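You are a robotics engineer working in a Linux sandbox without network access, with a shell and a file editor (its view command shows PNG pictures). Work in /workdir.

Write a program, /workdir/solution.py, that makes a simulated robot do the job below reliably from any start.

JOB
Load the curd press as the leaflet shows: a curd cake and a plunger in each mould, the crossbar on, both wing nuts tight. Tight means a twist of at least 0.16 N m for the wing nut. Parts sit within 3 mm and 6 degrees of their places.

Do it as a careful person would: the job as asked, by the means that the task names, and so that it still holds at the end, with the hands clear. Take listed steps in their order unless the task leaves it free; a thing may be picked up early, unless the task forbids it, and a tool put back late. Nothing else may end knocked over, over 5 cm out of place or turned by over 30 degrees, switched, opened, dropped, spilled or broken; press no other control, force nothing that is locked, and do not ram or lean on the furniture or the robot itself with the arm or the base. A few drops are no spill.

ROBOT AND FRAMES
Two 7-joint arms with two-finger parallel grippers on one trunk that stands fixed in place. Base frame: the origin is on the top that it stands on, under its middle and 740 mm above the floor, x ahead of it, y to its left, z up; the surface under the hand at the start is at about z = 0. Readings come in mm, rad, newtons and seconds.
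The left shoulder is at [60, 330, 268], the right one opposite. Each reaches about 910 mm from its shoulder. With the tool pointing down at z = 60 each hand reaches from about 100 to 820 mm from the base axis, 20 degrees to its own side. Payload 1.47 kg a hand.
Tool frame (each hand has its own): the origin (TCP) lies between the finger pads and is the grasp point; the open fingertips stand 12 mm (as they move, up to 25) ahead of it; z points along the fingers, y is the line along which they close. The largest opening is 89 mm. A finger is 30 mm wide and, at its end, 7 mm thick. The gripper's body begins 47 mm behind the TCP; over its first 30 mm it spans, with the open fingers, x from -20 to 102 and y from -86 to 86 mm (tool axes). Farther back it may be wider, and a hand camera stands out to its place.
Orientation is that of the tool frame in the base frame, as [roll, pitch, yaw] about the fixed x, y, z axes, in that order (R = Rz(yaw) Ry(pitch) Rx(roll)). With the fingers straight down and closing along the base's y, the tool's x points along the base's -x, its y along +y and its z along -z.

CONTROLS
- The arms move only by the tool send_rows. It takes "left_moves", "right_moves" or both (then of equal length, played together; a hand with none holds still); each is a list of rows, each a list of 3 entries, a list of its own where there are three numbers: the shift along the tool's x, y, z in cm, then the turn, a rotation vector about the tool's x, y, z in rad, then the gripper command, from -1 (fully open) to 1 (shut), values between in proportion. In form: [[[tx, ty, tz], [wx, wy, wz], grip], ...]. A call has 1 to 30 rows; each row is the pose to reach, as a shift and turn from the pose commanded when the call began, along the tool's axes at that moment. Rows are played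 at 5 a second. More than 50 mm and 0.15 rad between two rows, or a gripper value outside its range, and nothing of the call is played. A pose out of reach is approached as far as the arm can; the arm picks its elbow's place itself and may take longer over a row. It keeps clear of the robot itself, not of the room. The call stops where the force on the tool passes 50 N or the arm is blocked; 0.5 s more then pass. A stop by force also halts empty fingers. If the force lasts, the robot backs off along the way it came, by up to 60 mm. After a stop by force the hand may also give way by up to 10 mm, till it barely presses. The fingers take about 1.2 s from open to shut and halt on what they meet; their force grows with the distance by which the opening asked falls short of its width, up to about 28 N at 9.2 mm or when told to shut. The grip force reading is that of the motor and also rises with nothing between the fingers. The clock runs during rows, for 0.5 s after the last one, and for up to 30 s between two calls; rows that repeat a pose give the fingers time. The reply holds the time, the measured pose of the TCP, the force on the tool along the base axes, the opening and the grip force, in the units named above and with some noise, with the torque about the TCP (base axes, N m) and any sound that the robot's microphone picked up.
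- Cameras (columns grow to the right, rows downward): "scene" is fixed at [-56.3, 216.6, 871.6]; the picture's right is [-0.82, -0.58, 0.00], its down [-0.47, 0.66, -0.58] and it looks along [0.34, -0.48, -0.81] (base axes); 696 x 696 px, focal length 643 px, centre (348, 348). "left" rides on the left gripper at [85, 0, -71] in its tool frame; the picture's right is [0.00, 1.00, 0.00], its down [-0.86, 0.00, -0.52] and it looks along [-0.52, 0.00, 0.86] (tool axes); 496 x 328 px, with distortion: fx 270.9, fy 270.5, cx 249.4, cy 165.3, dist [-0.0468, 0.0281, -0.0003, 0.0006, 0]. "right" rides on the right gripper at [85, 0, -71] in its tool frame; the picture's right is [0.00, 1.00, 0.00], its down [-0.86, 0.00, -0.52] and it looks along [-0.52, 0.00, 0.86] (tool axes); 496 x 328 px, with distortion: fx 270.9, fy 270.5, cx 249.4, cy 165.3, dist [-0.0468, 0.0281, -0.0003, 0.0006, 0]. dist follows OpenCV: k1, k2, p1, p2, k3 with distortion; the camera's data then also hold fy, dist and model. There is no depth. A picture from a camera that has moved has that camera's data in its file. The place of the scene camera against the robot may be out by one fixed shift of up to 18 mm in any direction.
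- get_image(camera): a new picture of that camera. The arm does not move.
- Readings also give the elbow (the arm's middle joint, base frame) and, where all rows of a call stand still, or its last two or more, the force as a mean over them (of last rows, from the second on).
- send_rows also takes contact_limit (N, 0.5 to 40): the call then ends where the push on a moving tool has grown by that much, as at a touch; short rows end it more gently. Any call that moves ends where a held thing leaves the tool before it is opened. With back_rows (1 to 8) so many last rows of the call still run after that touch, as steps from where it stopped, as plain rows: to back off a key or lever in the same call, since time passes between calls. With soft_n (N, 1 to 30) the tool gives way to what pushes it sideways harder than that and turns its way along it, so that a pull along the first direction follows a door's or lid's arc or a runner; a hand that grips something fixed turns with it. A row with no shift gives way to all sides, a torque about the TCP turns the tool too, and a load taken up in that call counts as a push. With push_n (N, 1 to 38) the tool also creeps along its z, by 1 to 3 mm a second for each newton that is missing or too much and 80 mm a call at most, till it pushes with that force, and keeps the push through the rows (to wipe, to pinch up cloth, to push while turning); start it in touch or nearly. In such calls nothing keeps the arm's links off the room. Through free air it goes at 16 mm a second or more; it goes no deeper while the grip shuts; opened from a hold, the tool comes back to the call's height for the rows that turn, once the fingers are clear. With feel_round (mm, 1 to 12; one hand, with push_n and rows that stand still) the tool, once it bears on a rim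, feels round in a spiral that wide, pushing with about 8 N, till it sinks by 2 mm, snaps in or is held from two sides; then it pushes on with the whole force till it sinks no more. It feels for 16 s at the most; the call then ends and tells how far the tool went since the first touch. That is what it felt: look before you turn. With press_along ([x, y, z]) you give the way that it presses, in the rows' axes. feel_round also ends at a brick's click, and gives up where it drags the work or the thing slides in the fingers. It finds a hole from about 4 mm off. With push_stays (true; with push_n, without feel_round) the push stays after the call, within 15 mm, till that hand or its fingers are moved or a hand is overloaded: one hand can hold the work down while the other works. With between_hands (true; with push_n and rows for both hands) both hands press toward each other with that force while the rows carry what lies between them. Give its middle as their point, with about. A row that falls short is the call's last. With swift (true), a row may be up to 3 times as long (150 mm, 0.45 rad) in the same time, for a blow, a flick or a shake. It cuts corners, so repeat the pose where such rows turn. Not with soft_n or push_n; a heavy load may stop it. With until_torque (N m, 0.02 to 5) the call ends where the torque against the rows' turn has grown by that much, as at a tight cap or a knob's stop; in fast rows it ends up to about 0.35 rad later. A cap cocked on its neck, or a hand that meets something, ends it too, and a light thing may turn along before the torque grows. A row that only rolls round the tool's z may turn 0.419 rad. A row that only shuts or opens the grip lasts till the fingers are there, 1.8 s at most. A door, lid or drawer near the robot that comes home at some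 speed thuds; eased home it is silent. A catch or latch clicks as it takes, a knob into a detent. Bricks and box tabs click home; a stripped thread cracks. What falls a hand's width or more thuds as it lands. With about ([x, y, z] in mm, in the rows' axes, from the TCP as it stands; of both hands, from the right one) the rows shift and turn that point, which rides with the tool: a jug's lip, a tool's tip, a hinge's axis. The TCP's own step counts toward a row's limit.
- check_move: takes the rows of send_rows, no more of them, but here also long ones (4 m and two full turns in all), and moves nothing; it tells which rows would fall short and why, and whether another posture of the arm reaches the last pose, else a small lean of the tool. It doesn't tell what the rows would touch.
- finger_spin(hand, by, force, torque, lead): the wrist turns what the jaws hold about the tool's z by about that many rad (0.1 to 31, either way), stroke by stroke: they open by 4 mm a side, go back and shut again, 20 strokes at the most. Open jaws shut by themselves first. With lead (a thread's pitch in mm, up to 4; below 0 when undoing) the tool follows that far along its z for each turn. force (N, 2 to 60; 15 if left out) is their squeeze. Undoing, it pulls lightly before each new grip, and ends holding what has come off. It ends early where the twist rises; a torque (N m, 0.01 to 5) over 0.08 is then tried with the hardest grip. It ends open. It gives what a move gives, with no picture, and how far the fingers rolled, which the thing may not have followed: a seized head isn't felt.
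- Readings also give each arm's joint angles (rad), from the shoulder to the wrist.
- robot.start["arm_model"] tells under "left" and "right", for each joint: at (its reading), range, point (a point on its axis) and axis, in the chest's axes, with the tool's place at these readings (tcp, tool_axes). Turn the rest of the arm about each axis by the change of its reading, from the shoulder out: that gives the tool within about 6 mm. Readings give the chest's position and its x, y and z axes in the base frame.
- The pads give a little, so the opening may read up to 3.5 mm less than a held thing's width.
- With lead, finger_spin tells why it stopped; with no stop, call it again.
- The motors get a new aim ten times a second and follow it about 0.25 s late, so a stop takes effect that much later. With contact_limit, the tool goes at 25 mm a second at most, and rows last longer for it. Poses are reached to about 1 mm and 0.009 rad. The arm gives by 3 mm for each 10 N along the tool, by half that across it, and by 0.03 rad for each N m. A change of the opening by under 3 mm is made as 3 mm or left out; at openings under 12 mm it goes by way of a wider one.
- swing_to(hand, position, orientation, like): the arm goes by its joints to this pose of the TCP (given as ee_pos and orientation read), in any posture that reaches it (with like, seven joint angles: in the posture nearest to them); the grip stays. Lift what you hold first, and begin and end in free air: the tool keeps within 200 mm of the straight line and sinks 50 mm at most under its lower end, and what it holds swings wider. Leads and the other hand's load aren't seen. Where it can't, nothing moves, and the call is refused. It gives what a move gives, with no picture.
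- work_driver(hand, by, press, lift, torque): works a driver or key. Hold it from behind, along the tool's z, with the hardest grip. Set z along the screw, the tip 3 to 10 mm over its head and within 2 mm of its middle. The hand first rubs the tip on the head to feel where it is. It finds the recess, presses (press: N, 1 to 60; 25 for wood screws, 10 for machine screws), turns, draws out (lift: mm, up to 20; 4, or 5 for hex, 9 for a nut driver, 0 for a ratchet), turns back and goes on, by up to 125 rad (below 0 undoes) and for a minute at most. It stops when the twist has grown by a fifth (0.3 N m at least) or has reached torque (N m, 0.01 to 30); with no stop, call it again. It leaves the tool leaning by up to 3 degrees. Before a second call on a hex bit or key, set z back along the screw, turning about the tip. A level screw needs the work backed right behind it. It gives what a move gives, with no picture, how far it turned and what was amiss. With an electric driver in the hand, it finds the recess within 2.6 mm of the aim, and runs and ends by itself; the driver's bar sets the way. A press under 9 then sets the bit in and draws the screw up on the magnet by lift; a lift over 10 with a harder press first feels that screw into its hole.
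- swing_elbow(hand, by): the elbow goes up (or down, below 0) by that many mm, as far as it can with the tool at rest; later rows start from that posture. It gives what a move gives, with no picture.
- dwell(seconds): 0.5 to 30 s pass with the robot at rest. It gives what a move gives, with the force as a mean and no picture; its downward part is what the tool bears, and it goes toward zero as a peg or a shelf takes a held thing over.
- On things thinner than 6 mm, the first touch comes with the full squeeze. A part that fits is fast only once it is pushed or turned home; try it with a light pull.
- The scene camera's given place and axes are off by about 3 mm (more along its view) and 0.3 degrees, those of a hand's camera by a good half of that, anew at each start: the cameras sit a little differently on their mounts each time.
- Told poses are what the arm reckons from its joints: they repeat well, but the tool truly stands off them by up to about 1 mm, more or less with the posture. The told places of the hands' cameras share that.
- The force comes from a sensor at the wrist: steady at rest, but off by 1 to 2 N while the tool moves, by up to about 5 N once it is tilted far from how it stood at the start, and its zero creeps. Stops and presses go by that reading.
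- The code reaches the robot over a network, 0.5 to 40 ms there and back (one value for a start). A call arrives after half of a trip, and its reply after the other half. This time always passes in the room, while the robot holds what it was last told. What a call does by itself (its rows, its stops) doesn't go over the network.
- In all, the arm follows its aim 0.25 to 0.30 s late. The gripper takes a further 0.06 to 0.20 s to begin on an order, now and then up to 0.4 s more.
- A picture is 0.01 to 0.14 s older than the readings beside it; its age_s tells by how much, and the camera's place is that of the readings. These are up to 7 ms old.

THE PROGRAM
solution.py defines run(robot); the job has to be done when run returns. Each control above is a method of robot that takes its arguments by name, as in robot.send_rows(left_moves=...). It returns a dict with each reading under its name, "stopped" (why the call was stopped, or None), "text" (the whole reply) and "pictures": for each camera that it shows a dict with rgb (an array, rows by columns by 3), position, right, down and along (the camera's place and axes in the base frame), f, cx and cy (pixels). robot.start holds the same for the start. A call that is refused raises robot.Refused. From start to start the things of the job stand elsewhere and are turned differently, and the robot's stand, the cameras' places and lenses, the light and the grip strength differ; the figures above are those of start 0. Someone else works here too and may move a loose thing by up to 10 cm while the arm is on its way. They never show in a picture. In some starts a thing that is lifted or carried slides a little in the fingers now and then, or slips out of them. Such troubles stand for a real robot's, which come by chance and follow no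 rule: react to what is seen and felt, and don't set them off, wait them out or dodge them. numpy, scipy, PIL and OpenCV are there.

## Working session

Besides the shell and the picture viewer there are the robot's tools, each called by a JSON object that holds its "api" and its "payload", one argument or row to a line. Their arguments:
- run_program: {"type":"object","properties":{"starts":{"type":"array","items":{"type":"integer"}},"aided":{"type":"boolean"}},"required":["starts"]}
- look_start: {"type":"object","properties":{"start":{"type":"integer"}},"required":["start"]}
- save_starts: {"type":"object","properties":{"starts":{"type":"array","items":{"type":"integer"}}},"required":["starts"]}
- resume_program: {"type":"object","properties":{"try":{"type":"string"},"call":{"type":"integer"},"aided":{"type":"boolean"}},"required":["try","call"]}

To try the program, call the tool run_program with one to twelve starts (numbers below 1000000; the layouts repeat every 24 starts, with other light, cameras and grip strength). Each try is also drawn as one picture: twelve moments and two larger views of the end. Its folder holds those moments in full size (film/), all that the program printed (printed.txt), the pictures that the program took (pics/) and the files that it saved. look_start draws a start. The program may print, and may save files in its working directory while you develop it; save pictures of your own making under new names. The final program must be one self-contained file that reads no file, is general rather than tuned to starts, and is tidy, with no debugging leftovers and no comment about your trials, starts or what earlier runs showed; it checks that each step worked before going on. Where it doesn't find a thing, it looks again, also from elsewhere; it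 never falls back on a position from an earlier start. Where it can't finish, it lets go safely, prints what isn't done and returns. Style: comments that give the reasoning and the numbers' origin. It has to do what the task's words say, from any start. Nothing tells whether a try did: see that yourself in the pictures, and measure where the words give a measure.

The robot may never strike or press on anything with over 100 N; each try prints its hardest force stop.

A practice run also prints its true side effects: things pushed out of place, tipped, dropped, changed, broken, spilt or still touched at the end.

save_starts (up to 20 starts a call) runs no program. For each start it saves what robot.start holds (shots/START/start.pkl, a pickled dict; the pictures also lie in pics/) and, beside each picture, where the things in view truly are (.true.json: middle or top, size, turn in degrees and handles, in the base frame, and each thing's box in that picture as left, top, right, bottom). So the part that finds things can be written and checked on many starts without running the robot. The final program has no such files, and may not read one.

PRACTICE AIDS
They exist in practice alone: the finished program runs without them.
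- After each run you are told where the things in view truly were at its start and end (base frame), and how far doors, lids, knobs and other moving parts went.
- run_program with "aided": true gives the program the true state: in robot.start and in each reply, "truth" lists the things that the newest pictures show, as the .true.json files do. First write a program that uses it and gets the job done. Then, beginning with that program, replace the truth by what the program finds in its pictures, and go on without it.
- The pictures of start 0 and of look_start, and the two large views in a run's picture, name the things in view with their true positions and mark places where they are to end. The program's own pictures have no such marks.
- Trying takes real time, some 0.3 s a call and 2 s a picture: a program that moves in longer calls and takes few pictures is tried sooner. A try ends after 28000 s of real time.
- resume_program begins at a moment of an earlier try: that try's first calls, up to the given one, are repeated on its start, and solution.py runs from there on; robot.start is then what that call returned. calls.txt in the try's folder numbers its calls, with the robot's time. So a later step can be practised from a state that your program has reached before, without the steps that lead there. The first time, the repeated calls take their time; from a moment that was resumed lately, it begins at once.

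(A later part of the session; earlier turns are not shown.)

```bash
cd /workdir; python3 -c "
import json,os,pickle
import numpy as np
for i in range(24):
    if not os.path.exists(f'shots/{i}'): continue
    d=pickle.load(open(f'shots/{i}/start.pkl','rb'))
    t=json.load(open(f'shots/{i}/pics/000_scene.true.json'))['things']
    print(i,'L',d['left_ee_pos'],'R',d['right_ee_pos'],'cam',d['pictures']['scene']['position'], np.round(d['left_orientation'],1), np.round(d['right_orientation'],1))
    s=''
    for x in t:
        if 'yaw' not in x: print(x); continue
        s+=' %s(%d,%d,%d|%d%s)'%(x['name'].split()[-1][:5],*x['centre'],x['yaw'],'' if not x['tilt'] else ' T%d'%x['tilt'])
    print('  ',s)
"
```

```text
0 L [461.0, -39.5, 227.3] R [364.5, -552.5, 357.6] cam [-56.3 216.6 871.6] [-3.1  0.   3.1] [-3.1  0.   3.1]
    base(243,-258,75|-79) mould(262,-437,41|-94) cake(288,-60,31|180) mould(398,-522,31|76) cake(288,24,31|180) plung(291,-522,36|170) cross(154,20,27|-90) nut(260,91,21|156) nut(210,9,21|-160) leafl(510,-245,133|-89) board(230,20,9|180) board(265,-500,5|0)
1 L [490.1, -28.8, 253.2] R [68.4, -730.7, 300.6] cam [  3.5 182.7 930.6] [3.1 0.  3.1] [3.1 0.  3.1]
    base(225,-255,75|-90) mould(218,-450,41|0) cake(332,-84,31|167) plung(218,-548,36|0) mould(321,-429,41|-97) cake(295,68,31|48) plung(312,-548,36|0) cross(157,17,27|-89) nut(221,74,21|-122) nut(218,-13,21|-89) leafl(516,-255,133|-92) board(233,19,9|-179) board(265,-500,5|0)
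2 L [459.5, -56.1, 255.6] R [68.6, -731.1, 338.1] cam [-42.1 294.7 842.4] [-3.1  0.  -3.1] [3.1 0.  3.1]
    base(239,-255,75|-77) mould(218,-450,41|0) cake(362,56,21|-26) plung(218,-548,36|0) mould(302,-468,41|124) cake(290,-7,31|94) plung(312,-548,36|0) cross(154,20,27|-90) nut(257,67,21|114) nut(224,4,21|13) leafl(502,-294,133|-95) board(230,20,9|-180)
3 L [68.2, 730.5, 327.3] R [665.2, -330.2, 215.9] cam [-252.1 -410.1  870.9] [3.1 0.  3.1] [3.1 0.  3.1]
{'name': 'noodle machine crank', 'centre': [324.0, 944.0, 187.0], 'handles': [[324.0, 826.0, 125.0]], 'moves': 'turns', 'axis': [0.0, -1.0, 0.0], 'pivot': [324.0, 879.0, 205.0], 'now': 0.0, 'shut_open': [0.0, 360.0]}
    base(204,158,75|-25) mould(213,-41,41|-7) cake(277,314,31|-97) plung(225,-140,36|-4) mould(306,-51,41|-7) cake(278,427,31|-55) plung(295,-149,36|-7) cross(157,411,27|-87) nut(213,492,21|-87) nut(219,382,21|-87) tray(310,1000,113|0)
4 L [453.9, -91.5, 295.6] R [370.0, -552.5, 356.8] cam [  69.4 -710.3  858.7] [3.1 0.  3.1] [-3.1  0.  -3.1]
    base(216,-257,75|-87) mould(238,-436,41|-103) cake(213,-72,31|12) plung(218,-548,36|0) mould(331,-471,41|5) cake(276,30,31|176) plung(312,-548,36|0) nut(257,95,21|-33) leafl(499,-256,133|-83) board(265,-500,5|0) board(218,30,9|176)
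5 L [462.8, -6.7, 350.2] R [68.3, -730.6, 324.3] cam [   1.8 -243.7 1078.2] [ 3.1  0.  -3.1] [-3.1  0.  -3.1]
    base(277,-268,75|-89) mould(253,-450,41|-116) cake(392,-295,21|-117) plung(268,-548,36|0) mould(362,-450,41|0) cake(306,66,31|7) plung(346,-554,36|52) cross(193,17,27|-86) nut(239,76,21|123) nut(330,-8,21|-19) leafl(551,-257,133|-91) board(269,22,9|-176)
6 L [462.7, -23.7, 338.2] R [68.2, -730.7, 215.9] cam [-13.6 231.3 884.1] [-3.1  0.  -3.1] [-3.1  0.  -3.1]
    base(193,-261,75|-87) mould(218,-450,41|0) cake(312,-337,21|129) plung(218,-548,36|0) mould(302,-437,41|-170) cake(277,26,31|-174) plung(312,-548,36|0) cross(145,7,27|-84) nut(201,25,21|-68) nut(259,86,21|115) leafl(525,-255,133|-98) board(265,-500,5|0) board(220,15,9|-174)
7 L [68.1, 730.3, 260.2] R [549.6, -329.3, 260.1] cam [-263.8 -308.5  956.7] [-3.1  0.  -3.1] [ 3.1  0.  -3.1]
{'name': 'noodle machine crank', 'centre': [324.0, 944.0, 187.0], 'handles': [[324.0, 826.0, 125.0]], 'moves': 'turns', 'axis': [0.0, -1.0, 0.0], 'pivot': [324.0, 879.0, 205.0], 'now': 0.0, 'shut_open': [0.0, 360.0], 'box': [3, 67, 18, 82]}
    base(187,164,75|23) mould(218,-50,41|0) cake(352,336,27|56 T20) plung(213,-158,36|-54) mould(312,-50,41|0) cake(274,464,31|155) plung(312,-148,36|0) cross(158,421,27|-89) nut(217,500,21|-89) nut(218,390,21|-89) tray(310,1000,113|0) board(234,422,9|-179) board(265,-100,5|0)
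8 L [462.7, -3.5, 342.2] R [68.2, -730.4, 327.3] cam [-59.6 211.2 923.2] [-3.1  0.  -3.1] [-3.1  0.  -3.1]
    base(212,-247,75|-92) mould(205,-448,41|164) cake(332,-76,27|84 T19) plung(224,-557,36|4) mould(311,-453,41|4) cake(279,44,31|178) plung(318,-550,36|4) cross(145,46,27|-92) nut(201,71,21|146) nut(203,11,21|-92) leafl(485,-266,133|-91) board(221,42,9|178) board(268,-506,5|4)
9 L [462.1, -21.7, 330.0] R [186.3, -709.8, 215.1] cam [-42.1 292.2 824.8] [ 3.1  0.  -3.1] [ 3.1  0.  -3.1]
    base(197,-243,75|-90) mould(174,-425,38|-163 T17) cake(346,-366,21|177) plung(218,-548,36|0) mould(312,-450,41|0) cake(290,53,31|167) plung(312,-548,36|0) cross(154,20,27|-90) nut(219,90,21|-51) nut(247,-6,21|-162) board(265,-500,5|0) leafl(523,-249,133|-96) board(230,20,9|180)
10 L [456.3, -79.9, 286.5] R [68.9, -730.6, 349.3] cam [-133.2  344.4  752.2] [ 3.1  0.  -3.1] [ 3.1  0.  -3.1]
    base(205,-247,75|-85) mould(218,-450,41|0) cake(338,-143,21|111) plung(235,-559,36|-158) mould(341,-452,41|-36) cake(288,24,31|-180) plung(312,-548,36|0) cross(154,20,27|-90) nut(232,66,21|-115) nut(214,-12,21|-90) leafl(531,-260,133|-89) board(230,20,9|-180)
11 L [459.0, -59.0, 227.2] R [67.9, -730.1, 299.7] cam [-155.5  345.4 1207.6] [3.1 0.  3.1] [3.1 0.  3.1]
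    base(205,-248,75|-93) mould(218,-450,41|0) cake(327,-95,26|144 T14) plung(218,-548,36|0) mould(329,-441,41|-60) cake(252,61,31|-43) plung(312,-548,36|0) cross(124,16,27|-89) nut(183,95,21|-89) nut(184,-15,21|-89) leafl(520,-297,133|-91) board(200,17,9|-179) board(265,-500,5|0)
12 L [509.5, -5.2, 271.9] R [69.0, -730.3, 325.4] cam [-338.3  393.3  392.5] [-3.1  0.  -3.1] [ 3.1  0.  -3.1]
    base(200,-252,75|-82) mould(213,-457,41|2) cake(338,-142,21|-158) plung(216,-555,36|2) mould(307,-454,41|2) cake(288,24,31|-180) plung(291,-541,36|20) cross(154,20,27|-90) nut(214,98,21|-90) nut(226,39,21|-150) leafl(513,-255,133|-83) board(230,20,9|-180) board(262,-505,5|2)
13 L [462.3, -21.0, 314.1] R [68.0, -730.2, 320.9] cam [ -25.  -202.1 1067.3] [3.1 0.  3.1] [-3.1  0.   3.1]
    base(229,-209,75|173) mould(214,-457,41|7) cake(373,61,21|-75) plung(226,-555,36|7) mould(308,-446,41|7) cake(275,38,31|-175) plung(319,-543,36|7) cross(142,22,27|-85) nut(200,74,21|83) nut(205,-4,21|-85) leafl(525,-281,133|-83) board(218,29,9|-175) board(267,-501,5|7)
14 L [454.5, -86.3, 285.8] R [68.5, -730.5, 268.8] cam [-96.6 285.9 807.9] [3.1 0.  3.1] [-3.1  0.  -3.1]
    base(230,-254,75|-95) mould(218,-450,41|0) cake(356,-94,26|61 T14) plung(235,-558,36|-59) mould(312,-450,41|0) cake(287,25,31|-180) plung(312,-548,36|0) cross(153,20,27|-90) nut(257,85,21|-9) nut(213,-12,21|-90) leafl(536,-271,133|-83) board(229,20,9|-180) board(265,-500,5|0)
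16 L [462.2, -9.7, 251.2] R [68.3, -730.3, 267.1] cam [-220.4  375.1 1229.8] [ 3.1  0.  -3.1] [-3.1  0.  -3.1]
    base(161,-164,75|3) mould(184,-391,41|-3) cake(167,-55,28|-80 T22) plung(179,-489,36|-3) mould(276,-371,41|56) cake(207,89,31|97) plung(257,-477,36|177) cross(90,77,27|-90) nut(146,125,21|3) nut(143,52,21|-7) leafl(465,-223,133|-94) board(166,77,9|180) board(229,-444,5|-3)
17 L [462.4, -19.3, 327.2] R [68.6, -730.2, 330.5] cam [ -616.6 -1092.8   706.5] [-3.1  0.   3.1] [ 3.1  0.  -3.1]
    base(225,-255,75|-90) mould(190,-442,41|-152) cake(347,-122,21|-119) plung(222,-544,36|-2) mould(403,-508,31|-91) plung(316,-547,36|-2) cross(168,28,27|-90) nut(234,45,21|164) nut(228,-5,21|-90) leafl(499,-245,133|-91) board(244,27,9|180) board(270,-497,5|-2)
18 L [384.7, -72.5, 354.6] R [68.6, -730.9, 319.8] cam [ 17.3 246.9 889.8] [ 3.1  0.  -3.1] [-3.1  0.  -3.1]
    base(240,-206,75|1) mould(218,-454,41|5) cake(316,-101,31|85) plung(237,-535,36|-70) mould(327,-422,41|18) cake(283,17,31|179) plung(320,-543,36|5) cross(148,15,27|-91) nut(264,84,21|-156) nut(198,20,21|-63) leafl(514,-265,133|-97) board(224,14,9|179) board(269,-500,5|5)
19 L [454.9, -82.5, 288.1] R [68.4, -730.2, 357.6] cam [-137.6  344.3 1229.6] [-3.1 -0.   3.1] [ 3.1  0.  -3.1]
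    base(219,-209,75|176) mould(179,-451,41|128) cake(321,-1,31|-6) plung(217,-553,36|2) mould(295,-439,41|-159) cake(247,24,31|166) plung(311,-551,36|2) cross(146,16,27|-88) nut(203,96,21|-88) nut(274,98,21|-9) leafl(514,-252,133|-99) board(222,19,9|-178)
20 L [455.5, -80.3, 249.1] R [68.1, -730.4, 356.8] cam [-279.3  316.7  670.5] [3.1 0.  3.1] [-3.1  0.   3.1]
    base(220,-247,75|-89) mould(223,-443,41|-2) cake(346,-114,26|13 T16) plung(219,-541,36|-2) mould(305,-448,41|-96) cake(267,58,31|-76) plung(313,-544,36|-2) cross(154,20,27|-90) nut(214,98,21|-90) nut(224,-12,21|176) leafl(538,-292,133|-91) board(230,20,9|180)
21 L [386.0, -66.4, 322.6] R [379.1, -445.6, 295.9] cam [ -1.3 235.1 860.3] [3.1 0.  3.1] [3.1 0.  3.1]
    base(242,-261,75|-86) mould(219,-447,41|149) cake(290,-89,31|-97) mould(342,-468,41|57) cake(272,48,31|110) plung(322,-552,36|-2) cross(154,20,27|-90) nut(214,98,21|-90) nut(214,-12,21|-90) leafl(536,-276,133|-94) board(277,-503,5|-2) board(230,20,9|180)
22 L [384.1, -75.9, 356.5] R [68.7, -730.3, 349.9] cam [   6.5 -266.1 1085. ] [3.1 0.  3.1] [-3.1  0.  -3.1]
    base(204,-255,75|-91) mould(214,-447,41|0) cake(351,-324,21|-124) plung(219,-523,36|84) mould(339,-444,41|-57) cake(282,13,31|-172) plung(307,-545,36|0) cross(154,20,27|-90) nut(215,73,21|27) nut(214,-12,21|-90) leafl(526,-268,133|-87) board(230,20,9|-180)
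23 L [462.4, -2.9, 314.5] R [68.0, -730.5, 346.4] cam [-93.6 281.6 835.3] [-3.1  0.   3.1] [3.1 0.  3.1]
    base(214,-265,75|-85) mould(230,-457,41|-6) cake(344,-86,28|158 T23) plung(242,-544,36|99) mould(312,-450,41|0) cake(288,24,31|180) plung(312,-548,36|0) cross(154,20,27|-90) nut(206,-8,21|48) nut(263,85,21|46) leafl(525,-258,133|-86) board(230,20,9|180)
```

```bash
cd /workdir; python3 -c "
from PIL import Image
a=Image.open('shots/7/pics/000_scene.png').crop((330,30,696,440)).resize((366*3,410*3),Image.LANCZOS)
b=Image.open('shots/7/pics/000_scene.png').crop((190,270,640,630)).resize((450*2,360*2),Image.LANCZOS)
im=Image.new('RGB',(366*3+900,1230)); im.paste(a,(0,0)); im.paste(b,(1098,0))
c=Image.open('shots/12/pics/000_scene.png').crop((0,380,300,620)).resize((640,512),Image.LANCZOS); im.paste(c,(1098,720))
im.save('w/a.png')
"
```

```text
(no output)
```

View /workdir/w/a.png

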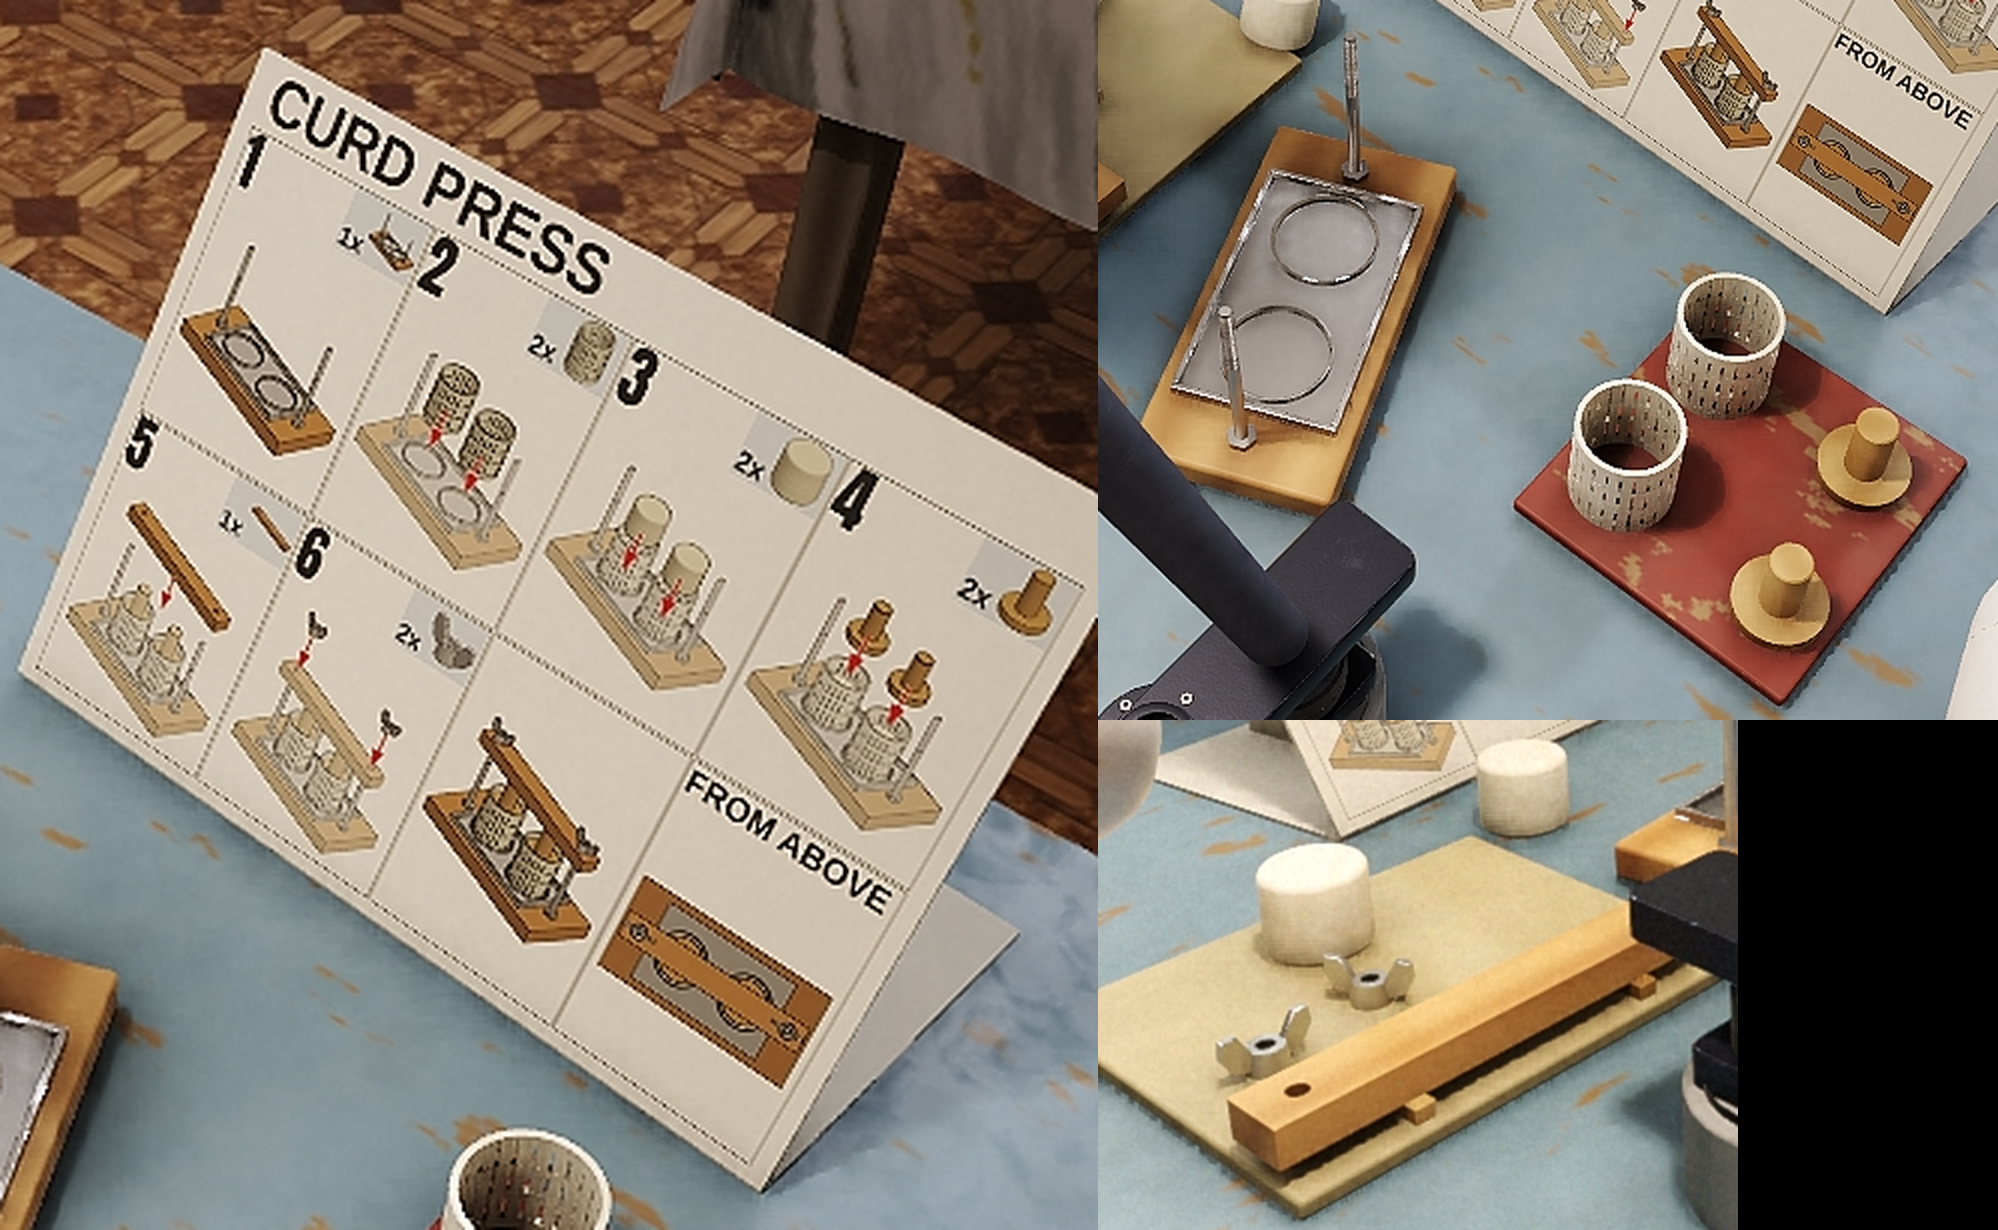

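{"api": "look_start", "payload": {
  "start": 13
}}

```text
clock: 0.0
left_ee_pos: [462.3, -21.0, 314.1]
left_orientation: [3.141, 0.0, 3.142]
left_contact_force: [0.0, 0.0, 0.0]
left_moment: [0.0, 0.0, 0.0]
left_gripper_width: 88.8
left_finger_force: 0.0
left_joint angles: [0.599, 0.192, 0.134, 1.56, -0.026, 1.393, -2.407]
left_elbow: [144.1, 263.9, 545.9]
right_ee_pos: [68.0, -730.2, 320.9]
right_orientation: [-3.142, 0.0, 3.141]
right_contact_force: [0.0, 0.0, 0.0]
right_moment: [0.0, 0.0, 0.0]
right_gripper_width: 88.8
right_finger_force: 0.1
right_joint angles: [-1.386, -0.271, -0.143, 2.051, -0.038, 1.36, 1.627]
right_elbow: [47.0, -304.2, 564.0]
chest position: [-0.1, -0.1, 268.0]
chest axes: [[1.0, -0.0002, 0.0], [0.0002, 1.0, 0.0], [0.0, 0.0, 1.0]]
pictures: runs/003_start13/pics/000_scene.png, runs/003_start13/pics/000_right.png, runs/003_start13/pics/000_left.png
```

View /workdir/runs/003_start13/pics/000_scene.png

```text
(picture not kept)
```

```bash
cd /workdir; ls runs runs/*; cat shots/3/pics/000_scene.true.json | python3 -c "
import json,sys
for t in json.load(sys.stdin)['things']: print(t)"; pip list 2>/dev/null | head -40; which gcc g++ cc
```

```text
runs:
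003_start13

runs/003_start13:
pics
{'name': 'curd press base', 'centre': [204.0, 158.0, 75.0], 'size': [250.0, 120.0, 150.0], 'yaw': -25.0, 'tilt': 0, 'foot_top_z': [0.0, 150.0], 'box': [191, 308, 424, 481]}
{'name': 'slotted curd mould', 'centre': [213.0, -41.0, 41.0], 'size': [60.0, 60.0, 62.0], 'yaw': -7.0, 'tilt': 0, 'foot_top_z': [10.0, 72.0], 'box': [406, 456, 467, 538]}
{'name': 'curd cake', 'centre': [277.0, 314.0, 31.0], 'size': [50.0, 50.0, 42.0], 'yaw': -97.0, 'tilt': 0, 'foot_top_z': [10.0, 52.0], 'box': [249, 282, 290, 330]}
{'name': 'wooden plunger', 'centre': [225.0, -140.0, 36.0], 'size': [52.0, 51.0, 52.0], 'yaw': -4.0, 'tilt': 0, 'foot_top_z': [10.0, 62.0], 'box': [487, 529, 527, 585]}
{'name': 'slotted curd mould', 'centre': [306.0, -51.0, 41.0], 'size': [60.0, 60.0, 62.0], 'yaw': -7.0, 'tilt': 0, 'foot_top_z': [10.0, 72.0], 'box': [473, 416, 534, 495]}
{'name': 'curd cake', 'centre': [278.0, 427.0, 31.0], 'size': [50.0, 50.0, 42.0], 'yaw': -55.0, 'tilt': 0, 'foot_top_z': [10.0, 52.0], 'box': [197, 240, 237, 286]}
{'name': 'wooden plunger', 'centre': [295.0, -149.0, 36.0], 'size': [52.0, 51.0, 52.0], 'yaw': -7.0, 'tilt': 0, 'foot_top_z': [10.0, 62.0], 'box': [539, 497, 566, 522]}
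{'name': 'press crossbar', 'centre': [157.0, 411.0, 27.0], 'size': [240.0, 32.0, 18.0], 'yaw': -87.0, 'tilt': 0, 'foot_top_z': [18.0, 36.0], 'box': [141, 288, 220, 372]}
{'name': 'wing nut', 'centre': [213.0, 492.0, 21.0], 'size': [42.0, 19.0, 21.0], 'yaw': -87.0, 'tilt': 0, 'foot_top_z': [10.0, 31.0], 'box': [140, 254, 161, 277]}
{'name': 'wing nut', 'centre': [219.0, 382.0, 21.0], 'size': [42.0, 19.0, 21.0], 'yaw': -87.0, 'tilt': 0, 'foot_top_z': [10.0, 31.0], 'box': [191, 292, 214, 317]}
{'name': 'noodle machine crank', 'centre': [324.0, 944.0, 187.0], 'handles': [[324.0, 826.0, 125.0]], 'moves': 'turns', 'axis': [0.0, -1.0, 0.0], 'pivot': [324.0, 879.0, 205.0], 'now': 0.0, 'shut_open': [0.0, 360.0]}
{'name': 'noodle tray', 'centre': [310.0, 1000.0, 113.0], 'size': [200.0, 104.0, 25.0], 'yaw': 0.0, 'tilt': 0, 'foot_top_z': [100.0, 125.0], 'box': [0, 41, 9, 73]}which: no gcc in (/usr/local/sbin:/usr/local/bin:/usr/sbin:/usr/bin:/sbin:/bin)
which: no g++ in (/usr/local/sbin:/usr/local/bin:/usr/sbin:/usr/bin:/sbin:/bin)
which: no cc in (/usr/local/sbin:/usr/local/bin:/usr/sbin:/usr/bin:/sbin:/bin)
```

```bash
cd /workdir; cat > solution.py <<'EOF'
import numpy as np, time, os
from scipy.spatial.transform import Rotation as Rot
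def pose(r,h):
    return np.array(r[h+'_ee_pos'],float), Rot.from_euler('xyz',r[h+'_orientation']).as_matrix()
def down(yaw):
    return Rot.from_euler('xyz',[np.pi,0,yaw]).as_matrix()
def rows_to(r,h,p,R,g=-1):
    p0,R0=pose(r,h)
    d=R0.T@(np.array(p)-p0); w=Rot.from_matrix(R0.T@R).as_rotvec()
    n=max(1,int(np.ceil(max(np.linalg.norm(d)/40,np.linalg.norm(w)/0.13))))
    return [[list(d*k/n/10),list(w*k/n),g] for k in range(1,n+1)]
def run(robot):
    print(os.getcwd(), [a for a in dir(robot) if not a.startswith('_')])
    r=robot.start
    print(r.keys()); print(r.get('truth')[:2])
    t=time.time()
    r=robot.send_rows(left_moves=rows_to(r,'left',[330,100,330],down(np.pi)))
    print(time.time()-t, r.keys(), r['text'], r['pictures'].keys())
    t=time.time(); a=robot.get_image(camera='left'); print(time.time()-t,a.keys(),a['text'])
    for p,yaw in [([235,-300,60],np.pi),([235,-300,60],0),([235,-300,60],np.pi/2),([235,-300,60],-np.pi/2),([262,-360,160],0),([200,-360,160],0)]:
        t=time.time(); c=robot.check_move(right_moves=rows_to(r,'right',p,down(yaw)))
        print(p,yaw,time.time()-t,{k:v for k,v in c.items()})
    t=time.time()
    r=robot.swing_to(hand='right',position=[330,-400,340],orientation=[np.pi,0,np.pi/2])
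    print(time.time()-t,r['text'])
    robot.get_image(camera='right')
    robot.get_image(camera='scene')
EOF
```

```text
(no output)
```

{"api": "run_program", "payload": {
  "starts": [0],
  "aided": true
}}

```text
start 0: the program ran to its end; ended at 7 s after 11 calls; force stops 0; side effects: none; picture: runs/004_start0/film.png
truly, at the start (base frame, mm): curd press base middle [243.0, -258.0, 75.0], turned -79.0 degrees; slotted curd mould middle [262.0, -437.0, 41.0], turned -94.0 degrees; curd cake middle [288.0, -60.0, 31.0], turned 180.0 degrees; slotted curd mould middle [398.0, -522.0, 31.0], turned 76.0 degrees; curd cake middle [288.0, 24.0, 31.0], turned 180.0 degrees; wooden plunger middle [291.0, -522.0, 36.0], turned 170.0 degrees; press crossbar middle [154.0, 20.0, 27.0], turned -90.0 degrees; wing nut middle [260.0, 91.0, 21.0], turned 156.0 degrees; wing nut middle [210.0, 9.0, 21.0], turned -160.0 degrees; curd press leaflet middle [510.0, -245.0, 133.0], turned -89.0 degrees; cream dairy board middle [230.0, 20.0, 9.0], turned 180.0 degrees; red painted board middle [265.0, -500.0, 5.0], turned 0.0 degrees
truly, at the end (base frame, mm): curd press base middle [243.0, -258.0, 75.0], turned -79.0 degrees; slotted curd mould middle [262.0, -437.0, 41.0], turned -94.0 degrees; curd cake middle [288.0, -60.0, 31.0], turned 180.0 degrees; wooden plunger middle [218.0, -548.0, 36.0], turned 0.0 degrees; slotted curd mould middle [398.0, -522.0, 31.0], turned 76.0 degrees; curd cake middle [288.0, 24.0, 31.0], turned 180.0 degrees; wooden plunger middle [291.0, -522.0, 36.0], turned 170.0 degrees; press crossbar middle [154.0, 20.0, 27.0], turned -90.0 degrees; wing nut middle [260.0, 91.0, 21.0], turned 156.0 degrees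; wing nut middle [210.0, 9.0, 21.0], turned -160.0 degrees; curd press leaflet middle [510.0, -245.0, 133.0], turned -89.0 degrees; cream dairy board middle [230.0, 20.0, 9.0], turned 180.0 degrees; red painted board middle [265.0, -500.0, 5.0], turned 0.0 degrees
nother posture of the arm reaches the last pose)', 'truth': [{'name': 'curd press base', 'centre': [243.0, -258.0, 75.0], 'size': [250.0, 120.0, 150.0], 'yaw': -79.0, 'tilt': 0, 'foot_top_z': [0.0, 150.0]}, {'name': 'slotted curd mould', 'centre': [262.0, -437.0, 41.0], 'size': [60.0, 60.0, 62.0], 'yaw': -94.0, 'tilt': 0, 'foot_top_z': [10.0, 72.0]}, {'name': 'curd cake', 'centre': [288.0, -60.0, 31.0], 'size': [50.0, 50.0, 42.0], 'yaw': 180.0, 'tilt': 0, 'foot_top_z': [10.0, 52.0]}, {'name': 'slotted curd mould', 'centre': [398.0, -522.0, 31.0], 'size': [60.0, 60.0, 62.0], 'yaw': 76.0, 'tilt': 0, 'foot_top_z': [0.0, 62.0]}, {'name': 'curd cake', 'centre': [288.0, 24.0, 31.0], 'size': [50.0, 50.0, 42.0], 'yaw': 180.0, 'tilt': 0, 'foot_top_z': [10.0, 52.0]}, {'name': 'wooden plunger', 'centre': [291.0, -522.0, 36.0], 'size': [52.0, 51.0, 52.0], 'yaw': 170.0, 'tilt': 0, 'foot_top_z': [10.0, 62.0]}, {'name': 'press crossbar', 'centre': [154.0, 20.0, 27.0], 'size': [240.0, 32.0, 18.0], 'yaw': -90.0, 'tilt': 0, 'foot_top_z': [18.0, 36.0]}, {'name': 'wing nut', 'centre': [260.0, 91.0, 21.0], 'size': [42.0, 19.0, 21.0], 'yaw': 156.0, 'tilt': 0, 'foot_top_z': [10.0, 31.0]}, {'name': 'wing nut', 'centre': [210.0, 9.0, 21.0], 'size': [42.0, 19.0, 21.0], 'yaw': -160.0, 'tilt': 0, 'foot_top_z': [10.0, 31.0]}, {'name': 'cream dairy board', 'centre': [230.0, 20.0, 9.0], 'size': [205.0, 240.0, 18.0], 'yaw': 180.0, 'tilt': 0, 'foot_top_z': [0.0, 18.0]}, {'name': 'red painted board', 'centre': [265.0, -500.0, 5.0], 'size': [190.0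, 180.0, 10.0], 'yaw': 0.0, 'tilt': 0, 'foot_top_z': [0.0, 10.0]}, {'name': 'curd press leaflet', 'centre': [510.0, -245.0, 133.0], 'size': [420.0, 193.0, 265.0], 'yaw': -89.0, 'tilt': 0, 'foot_top_z': [0.0, 265.0]}], 'pictures': {}}
3.637275218963623 clock: 7.0
left_ee_pos: [329.9, 100.1, 330.3]
left_orientation: [-3.141, 0.0, 3.14]
left_contact_force: [0.1, 0.0, 0.2]
left_moment: [0.01, 0.01, -0.01]
left_gripper_width: 88.8
left_finger_force: 0.1
left_joint angles: [0.578, -0.424, 0.103, 2.157, 0.042, 1.407, -2.48]
left_elbow: [-4.0, 365.1, 557.1]
right_ee_pos: [329.9, -400.3, 339.8]
right_orientation: [3.14, -0.002, 1.569]
right_contact_force: [-0.1, 0.0, 0.0]
right_moment: [0.0, -0.02, 0.0]
right_gripper_width: 88.8
right_finger_force: 0.1
right_joint angles: [0.82, -0.955, -0.618, 2.271, -0.496, 1.705, -1.213]
right_elbow: [-64.0, -507.1, 472.1]
chest position: [-0.2, 0.1, 268.1]
chest axes: [[1.0, 0.0, 0.0], [0.0, 1.0, 0.0], [0.0, 0.0, 1.0]]
```

```bash
cd /workdir; ls -R runs/004_start0 | head -40; cat runs/004_start0/calls.txt | cut -c1-200; sed -e "s/'truth': .*//" runs/004_start0/printed.txt | cut -c1-700 | grep -v -E '^(left|right|chest)_?'
```

```text
runs/004_start0:
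calls.txt
film
film.png
pics
printed.txt
solution.py

runs/004_start0/film:
00_0s.png
01_0s.png
02_7s.png
03_7s.png
04_7s.png
05_7s.png
06_7s.png
07_7s.png
08_7s.png
09_7s.png
10_7s.png
11_7s.png

runs/004_start0/pics:
000_left.json
000_left.png
000_right.json
000_right.png
000_scene.json
000_scene.png
002_left.json
002_left.png
011_right.json
011_right.png
012_scene.json
012_scene.png
1 2.0 s send_rows
2 2.0 s get_image
3 2.0 s check_move
4 2.1 s check_move
5 2.1 s check_move
6 2.1 s check_move
7 2.1 s check_move
8 2.2 s check_move
9 7.0 s swing_to
10 7.0 s get_image
11 7.1 s get_image
/workdir/runs/004_start0 ['Refused', 'start']
dict_keys(['stopped', 'text', 'clock', 'left_ee_pos', 'left_orientation', 'left_contact_force', 'left_moment', 'left_gripper_width', 'left_finger_force', 'left_joint angles', 'left_elbow', 'right_ee_pos', 'right_orientation', 'right_contact_force', 'right_moment', 'right_gripper_width', 'right_finger_force', 'right_joint angles', 'right_elbow', 'chest position', 'chest axes', 'truth', 'pictures', 'arm_model'])
[{'name': 'curd press base', 'centre': [243.0, -258.0, 75.0], 'size': [250.0, 120.0, 150.0], 'yaw': -79.0, 'tilt': 0, 'foot_top_z': [0.0, 150.0]}, {'name': 'slotted curd mould', 'centre': [262.0, -437.0, 41.0], 'size': [60.0, 60.0, 62.0], 'yaw': -94.0, 'tilt': 0, 'foot_top_z': [10.0, 72.0]}]
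1.5314350128173828 dict_keys(['stopped', 'text', 'clock', 'left_ee_pos', 'left_orientation', 'left_contact_force', 'left_moment', 'left_gripper_width', 'left_finger_force', 'left_joint angles', 'left_elbow', 'right_ee_pos', 'right_orientation', 'right_contact_force', 'right_moment', 'right_gripper_width', 'right_finger_force', 'right_joint angles', 'right_elbow', "left joints allow a turn about the tool's z of", 'chest position', 'chest axes', 'truth', 'pictures']) clock: 2.0
0.7110974788665771 dict_keys(['stopped', 'text', 'taken', 'truth', 'pictures']) taken
[235, -300, 60] 3.141592653589793 0.2630348205566406 {'stopped': None, 'text': "right hand would fall short: row 10, 11 (row 10: the arm would meet the robot's body; short by 17.0 mm and 0.0 rad; no clear posture reaches the last pose from here; it does with the tool turned by [0.0, 0.262, 0.0] rad about the base axes)", 'right hand would fall short': "row 10, 11 (row 10: the arm would meet the robot's body; short by 17.0 mm and 0.0 rad; no clear posture reaches the last pose from here; it does with the tool turned by [0.0, 0.262, 0.0] rad about the base axes)", 
[235, -300, 60] 0 0.360090970993042 {'stopped': None, 'text': 'right hand would fall short: row 14, 15, 16, 17, 18, 19, 20, 21, 22, 23, 24, 25 (row 14: joint 2, 7 at its end (1 is at the shoulder); short by 19.0 mm and 0.14 rad; another posture of the arm reaches the last pose)', 'right hand would fall short': 'row 14, 15, 16, 17, 18, 19, 20, 21, 22, 23, 24, 25 (row 14: joint 2, 7 at its end (1 is at the shoulder); short by 19.0 mm and 0.14 rad; another posture of the arm reaches the last pose)', 
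[235, -300, 60] 1.5707963267948966 0.27974796295166016 {'stopped': None, 'text': 'right hand would fall short: row 10, 11, 12, 13 (row 10: joint 2, 7 at its end (1 is at the shoulder); short by 5.0 mm and 0.017 rad; another posture of the arm reaches the last pose)', 'right hand would fall short': 'row 10, 11, 12, 13 (row 10: joint 2, 7 at its end (1 is at the shoulder); short by 5.0 mm and 0.017 rad; another posture of the arm reaches the last pose)', 
[235, -300, 60] -1.5707963267948966 0.2826685905456543 {'stopped': None, 'text': 'every row is in reach', 'every row is in reach': '', 
[262, -360, 160] 0 0.2961547374725342 {'stopped': None, 'text': 'right hand would fall short: row 15, 16, 17, 18, 19, 20, 21, 22, 23, 24, 25 (row 15: joint 2, 7 at its end (1 is at the shoulder); short by 7.0 mm and 0.07 rad; another posture of the arm reaches the last pose)', 'right hand would fall short': 'row 15, 16, 17, 18, 19, 20, 21, 22, 23, 24, 25 (row 15: joint 2, 7 at its end (1 is at the shoulder); short by 7.0 mm and 0.07 rad; another posture of the arm reaches the last pose)', 
[200, -360, 160] 0 0.30573201179504395 {'stopped': None, 'text': 'right hand would fall short: row 16, 17, 18, 19, 20, 21, 22, 23, 24, 25 (row 16: joint 2, 7 at its end (1 is at the shoulder); short by 10.0 mm and 0.087 rad; another posture of the arm reaches the last pose)', 'right hand would fall short': 'row 16, 17, 18, 19, 20, 21, 22, 23, 24, 25 (row 16: joint 2, 7 at its end (1 is at the shoulder); short by 10.0 mm and 0.087 rad; another posture of the arm reaches the last pose)', 
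3.637275218963623 clock: 7.0
```

View /workdir/runs/004_start0/film.png

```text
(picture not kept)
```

```bash
cd /workdir; cat > w/kin0.py <<'EOF'
import pickle, numpy as np, os
from scipy.spatial.transform import Rotation as Rot
np.set_printoptions(precision=2,suppress=True,linewidth=200)
def fk(m,q):
    R=np.eye(3); t=np.zeros(3); pts=[]; axs=[]
    for i in range(7):
        p=np.array(m['point'][i]); a=np.array(m['axis'][i]); a/=np.linalg.norm(a)
        pts.append(R@p+t); axs.append(R@a)
        Ri=Rot.from_rotvec(a*(q[i]-m['at'][i])).as_matrix()
        t=R@(p-Ri@p)+t; R=R@Ri
    return R@np.array(m['tcp'])+t, R@np.array(m['tool_axes']).T, np.array(pts), np.array(axs)
if __name__=='__main__':
  for s in (0,3,16):
    d=pickle.load(open(f'shots/{s}/start.pkl','rb'))
    for h in ('left','right'):
        p,R,P,A=fk(d['arm_model'][h],np.zeros(7))
        print(s,h,p,d['chest position']); 
        if s==0: print(R); print(np.c_[P,A])
  d=pickle.load(open(f'shots/0/start.pkl','rb'))
  print(fk(d['arm_model']['right'],[0.82, -0.955, -0.618, 2.271, -0.496, 1.705, -1.213])[0]+[0,0,268])
  print(fk(d['arm_model']['left'],[0.578, -0.424, 0.103, 2.157, 0.042, 1.407, -2.48])[0]+[0,0,268])
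EOF
python3 w/kin0.py; grep -a "allow a turn" runs/004_start0/printed.txt | cut -c1-200
```

```text
0 left [-40.95 330.05 882.38] [-0.2, 0.1, 268.1]
[[-1.  0.  0.]
 [-0. -1. -0.]
 [ 0. -0.  1.]]
[[ 60.   330.     0.     0.     0.    -1.  ]
 [ 60.   330.     0.    -0.     1.     0.  ]
 [ 59.94 329.98 293.06   0.     0.    -1.  ]
 [112.45 330.03 293.07  -0.     1.     0.  ]
 [ 34.96 329.93 635.58  -0.     0.    -1.  ]
 [ 34.96 329.93 635.58  -0.     1.     0.  ]
 [-40.99 329.98 732.58  -0.     0.    -1.  ]]
0 right [ -41.04 -329.99  882.37] [-0.2, 0.1, 268.1]
[[-1.  0. -0.]
 [-0. -1. -0.]
 [-0. -0.  1.]]
[[  60.   -330.      0.      0.      0.      1.  ]
 [  60.   -330.      0.      0.      1.      0.  ]
 [  60.01 -330.03  293.      0.     -0.      1.  ]
 [ 112.47 -330.02  293.01   -0.      1.      0.  ]
 [  34.91 -330.01  635.51    0.     -0.      1.  ]
 [  34.91 -330.01  635.51   -0.      1.      0.  ]
 [ -41.09 -330.02  732.57   -0.     -0.      1.  ]]
3 left [-41.13 330.03 882.21] [0.1, -0.1, 268.3]
3 right [ -41.02 -329.88  882.33] [0.1, -0.1, 268.3]
16 left [-41.04 330.06 882.26] [-0.1, -0.0, 267.9]
16 right [ -41.17 -329.92  882.35] [-0.1, -0.0, 267.9]
[ 329.76 -400.05  339.84]
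[329.62  99.76 330.22]
1.5314350128173828 dict_keys(['stopped', 'text', 'clock', 'left_ee_pos', 'left_orientation', 'left_contact_force', 'left_moment', 'left_gripper_width', 'left_finger_force', 'left_joint angles', 'left_
left joints allow a turn about the tool's z of: [0.698, -6.283]
```

```bash
cd /workdir; cat > w/ov.py <<'EOF'
import pickle, numpy as np, cv2, sys
from scipy.spatial.transform import Rotation as Rot
PT=np.array([[0,0,0],[0,0,0],[0,0,293],[52.5,0,293],[-25,0,635.5],[-25,0,635.5],[-101,0,732.5]])
def frames(h,q):
    s=-1 if h=='left' else 1
    R=np.eye(3); t=np.array([60,-330*s,268.]); out=[(R,t)]
    for i in range(7):
        a=np.array([0,0,s]) if i%2==0 else np.array([0,1,0])
        Ri=Rot.from_rotvec(a*q[i]).as_matrix()
        t=R@(PT[i]-Ri@PT[i])+t; R=R@Ri; out.append((R,t))
    return out
def proj(p,P):
    d=np.array(P)-p['position']; z=d@p['along']
    return np.stack([p['cx']+p['f']*(d@p['right'])/z,p['cy']+p['f']*(d@p['down'])/z],-1),z
exec(open('w/caps.py').read())
ims=[]
for s in map(int,sys.argv[1:]):
    d=pickle.load(open(f'shots/{s}/start.pkl','rb')); p=d['pictures']['scene']; im=p['rgb'][...,::-1].copy()
    for h in ('left','right'):
        F=frames(h,d[h+'_joint angles'])
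        for k,a,b,r in CAPS:
            R,t=F[k]; m=np.zeros(im.shape[:2],np.uint8)
            for u in np.linspace(0,1,15):
                uv,z=proj(p,R@(np.array(a)*(1-u)+np.array(b)*u)+t)
                if z>50: cv2.circle(m,tuple(int(x) for x in uv),int(r*p['f']/z),255,-1)
            cs,_=cv2.findContours(m,cv2.RETR_EXTERNAL,cv2.CHAIN_APPROX_NONE)
            cv2.drawContours(im,cs,-1,[(0,0,255),(0,200,0),(255,0,0),(0,200,200),(255,0,255),(200,200,0),(0,100,255),(0,0,255)][k],1)
    for a,b,r in MAST:
            m=np.zeros(im.shape[:2],np.uint8)
            for u in np.linspace(0,1,45):
                uv,z=proj(p,(np.array(a)*(1-u)+np.array(b)*u))
                if z>50: cv2.circle(m,tuple(int(x) for x in uv),int(r*p['f']/z),255,-1)
            cs,_=cv2.findContours(m,cv2.RETR_EXTERNAL,cv2.CHAIN_APPROX_NONE)
            cv2.drawContours(im,cs,-1,(0,255,255),1)
    ims.append(im)
cv2.imwrite('w/a.png',np.hstack(ims))
EOF
cat > w/caps.py <<'EOF'
CAPS=[(0,(0,0,-268),(0,0,-113),46),
(1,(0,0,-113),(0,0,0),46),(1,(0,-10,0),(0,40,0),48),
(2,(0,75,0),(0,75,90),42),(2,(0,75,100),(0,0,110),42),(2,(0,0,110),(0,0,200),45),
(3,(0,0,200),(52,0,293),45),(3,(52,10,293),(52,-40,293),45),
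(4,(52,-70,293),(-25,-70,360),38),(4,(-25,-60,370),(-25,0,390),40),(4,(-25,0,390),(-25,0,470),40),
(5,(-25,0,470),(-25,0,540),40),(5,(-25,0,540),(-25,60,635),40),
(6,(-25,0,635),(-101,0,635),40),(6,(-101,0,635),(-101,0,732),40),
(7,(-101,0,732),(-101,0,800),42)]
MAST=[((0,0,0),(0,0,90),55),((0,0,90),(0,0,800),22)]
EOF
python3 w/ov.py 17 12 16
```

```text
(no output)
```

View /workdir/w/a.png

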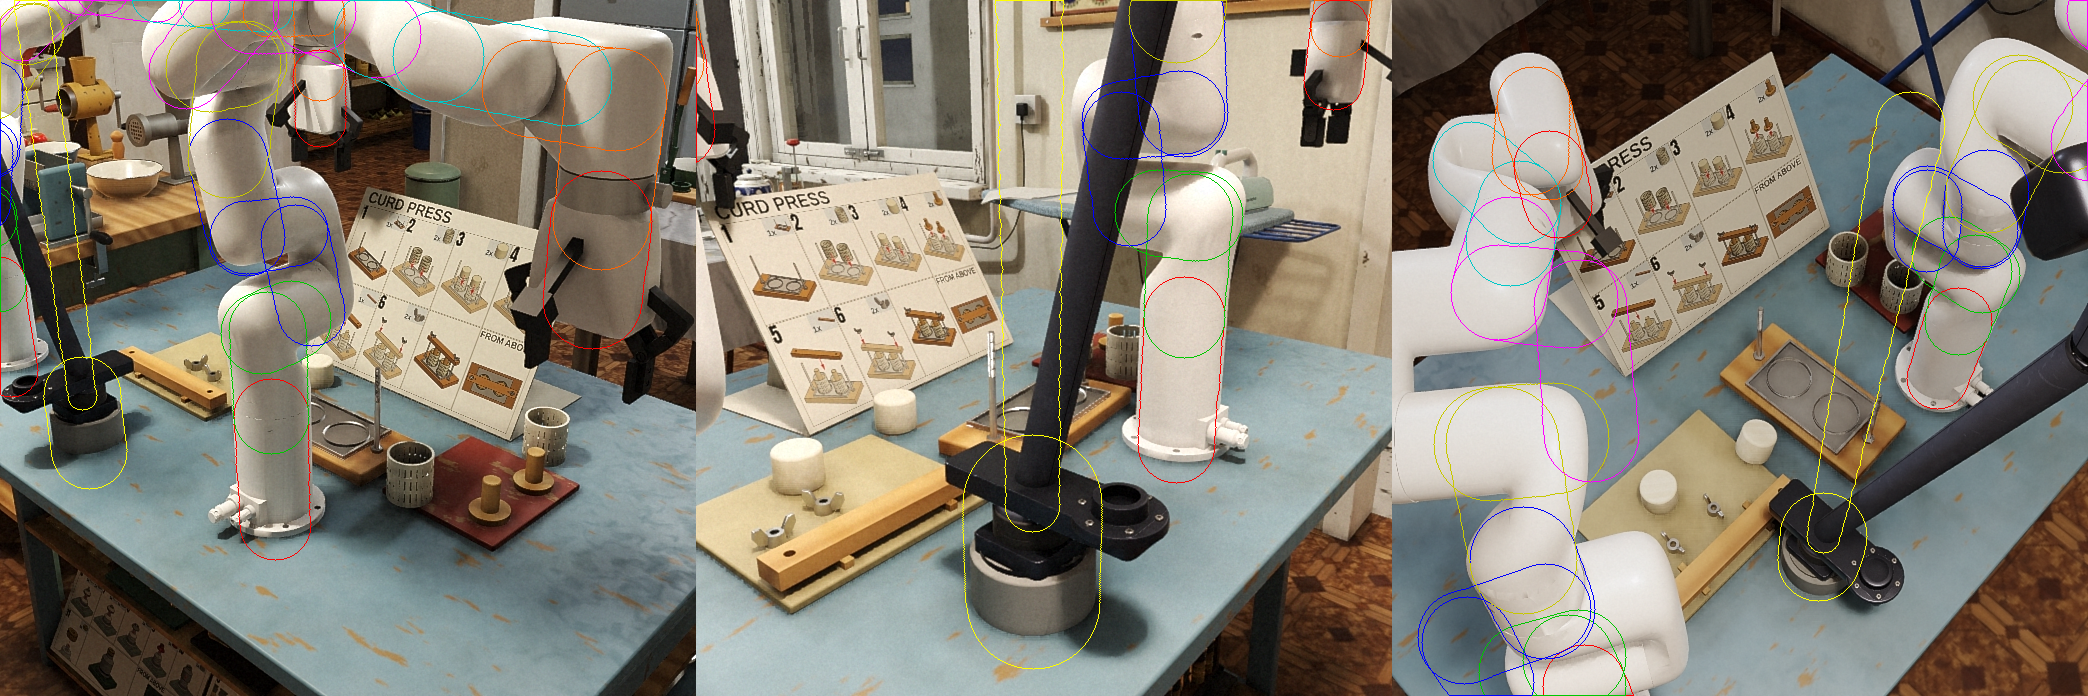

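```bash
cd /workdir; cat > w/k.py <<'EOF'
import numpy as np, pickle
from scipy.spatial.transform import Rotation as Rot
np.set_printoptions(precision=2,suppress=True,linewidth=200)
PT=np.array([[0,0,0],[0,0,0],[0,0,293],[52.5,0,293],[-25,0,635.5],[-25,0,635.5],[-101,0,732.5]])
def frames(h,q):
    s=-1 if h=='left' else 1
    R=np.eye(3); t=np.array([60,-330*s,268.]); out=[(R,t)]
    for i in range(7):
        a=np.array([0,0,s]) if i%2==0 else np.array([0,1,0])
        Ri=Rot.from_rotvec(a*q[i]).as_matrix()
        t=R@(PT[i]-Ri@PT[i])+t; R=R@Ri; out.append((R,t))
    return out
def fk(h,q):
    R,t=frames(h,q)[7]
    return R@[-101,0,882.3]+t, R@np.diag([-1,-1,1])
def pose(r,h):
    return np.array(r[h+'_ee_pos'],float), Rot.from_euler('xyz',r[h+'_orientation']).as_matrix()
def down(yaw):
    return Rot.from_euler('xyz',[np.pi,0,yaw]).as_matrix()
def rows_to(r,h,p,R,g=-1):
    p0,R0=pose(r,h)
    d=R0.T@(np.array(p)-p0); w=Rot.from_matrix(R0.T@R).as_rotvec()
    n=max(1,int(np.ceil(max(np.linalg.norm(d)/40,np.linalg.norm(w)/0.13))))
    return [[list(d*k/n/10),list(w*k/n),g] for k in range(1,n+1)]
def swing(robot,h,p,R,like=None):
    kw={} if like is None else dict(like=[float(x) for x in like])
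    return robot.swing_to(hand=h,position=[float(x) for x in p],orientation=[float(x) for x in Rot.from_matrix(R).as_euler('xyz')],**kw)
def swingq(robot,h,q):
    return swing(robot,h,*fk(h,q),q)
CR=np.array([[0,1,0],[-0.856,0,-0.517],[-0.517,0,0.856]]).T  # camera axes in tool
def cam_pose(c,along,down_):
    a=np.array(along,float); a/=np.linalg.norm(a); d=np.array(down_,float); d-=a*(a@d); d/=np.linalg.norm(d)
    R=np.c_[np.cross(d,a),d,a]@CR.T
    R=Rot.from_matrix(R).as_matrix()
    return np.array(c)-R@[85,0,-71],R
EOF
cat > solution.py <<'EOF'
import sys; sys.path.insert(0,'/workdir/w')
from k import *
def run(robot):
    log=[]
    r=robot.send_rows(left_moves=rows_to(robot.start,'left',[330,100,350],down(np.pi)))
    def snap(tag,r):
        a=robot.get_image(camera='right'); log.append((tag,{k:v for k,v in r.items() if k!='pictures'},a['pictures']['right']))
    def tr(f,*a):
        try: return f(robot,*a)
        except robot.Refused as e: print('refused',a,e)
    r=swing(robot,'right',*cam_pose([260,-100,560],[-200,430,0],[1,0,0]))
    for q1 in (-0.435,-0.435-np.pi/2, -0.435+np.pi):
        r2=tr(swingq,'left',[q1,0.0,0,0.6,0,0.5,0])
        if r2: r=r2; print(r['clock'],r['left_joint angles']); snap('arm',r)
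        for z in (300,850):
            r2=tr(swing,'right',*cam_pose([260,-100,z],[-200,430,0],[1,0,0]))
            if r2: snap('arm',r2)
        swing(robot,'right',*cam_pose([260,-100,560],[-200,430,0],[1,0,0]))
    r=swing(robot,'right',*cam_pose([300,-100,400],[0,1,0],[0,0,-1]))
    for yaw in (np.pi,np.pi/2):
        r=swing(robot,'left',[300,180,340],down(yaw))
        for g in (-1,-0.25,1):
            r=robot.send_rows(left_moves=[[[0,0,0],[0,0,0],g]]); snap('grip',r); print(g,r['left_gripper_width'])
        r=robot.send_rows(left_moves=[[[0,0,0],[0,0,0],-1]])
    r=swing(robot,'right',*cam_pose([300,100,250],[0,0,1],[0,1,0]))
    r=swing(robot,'left',[300,100,420],down(np.pi/2)); snap('grip',r)
    pickle.dump(log,open('log.pkl','wb'))
EOF
```

```text
(no output)
```

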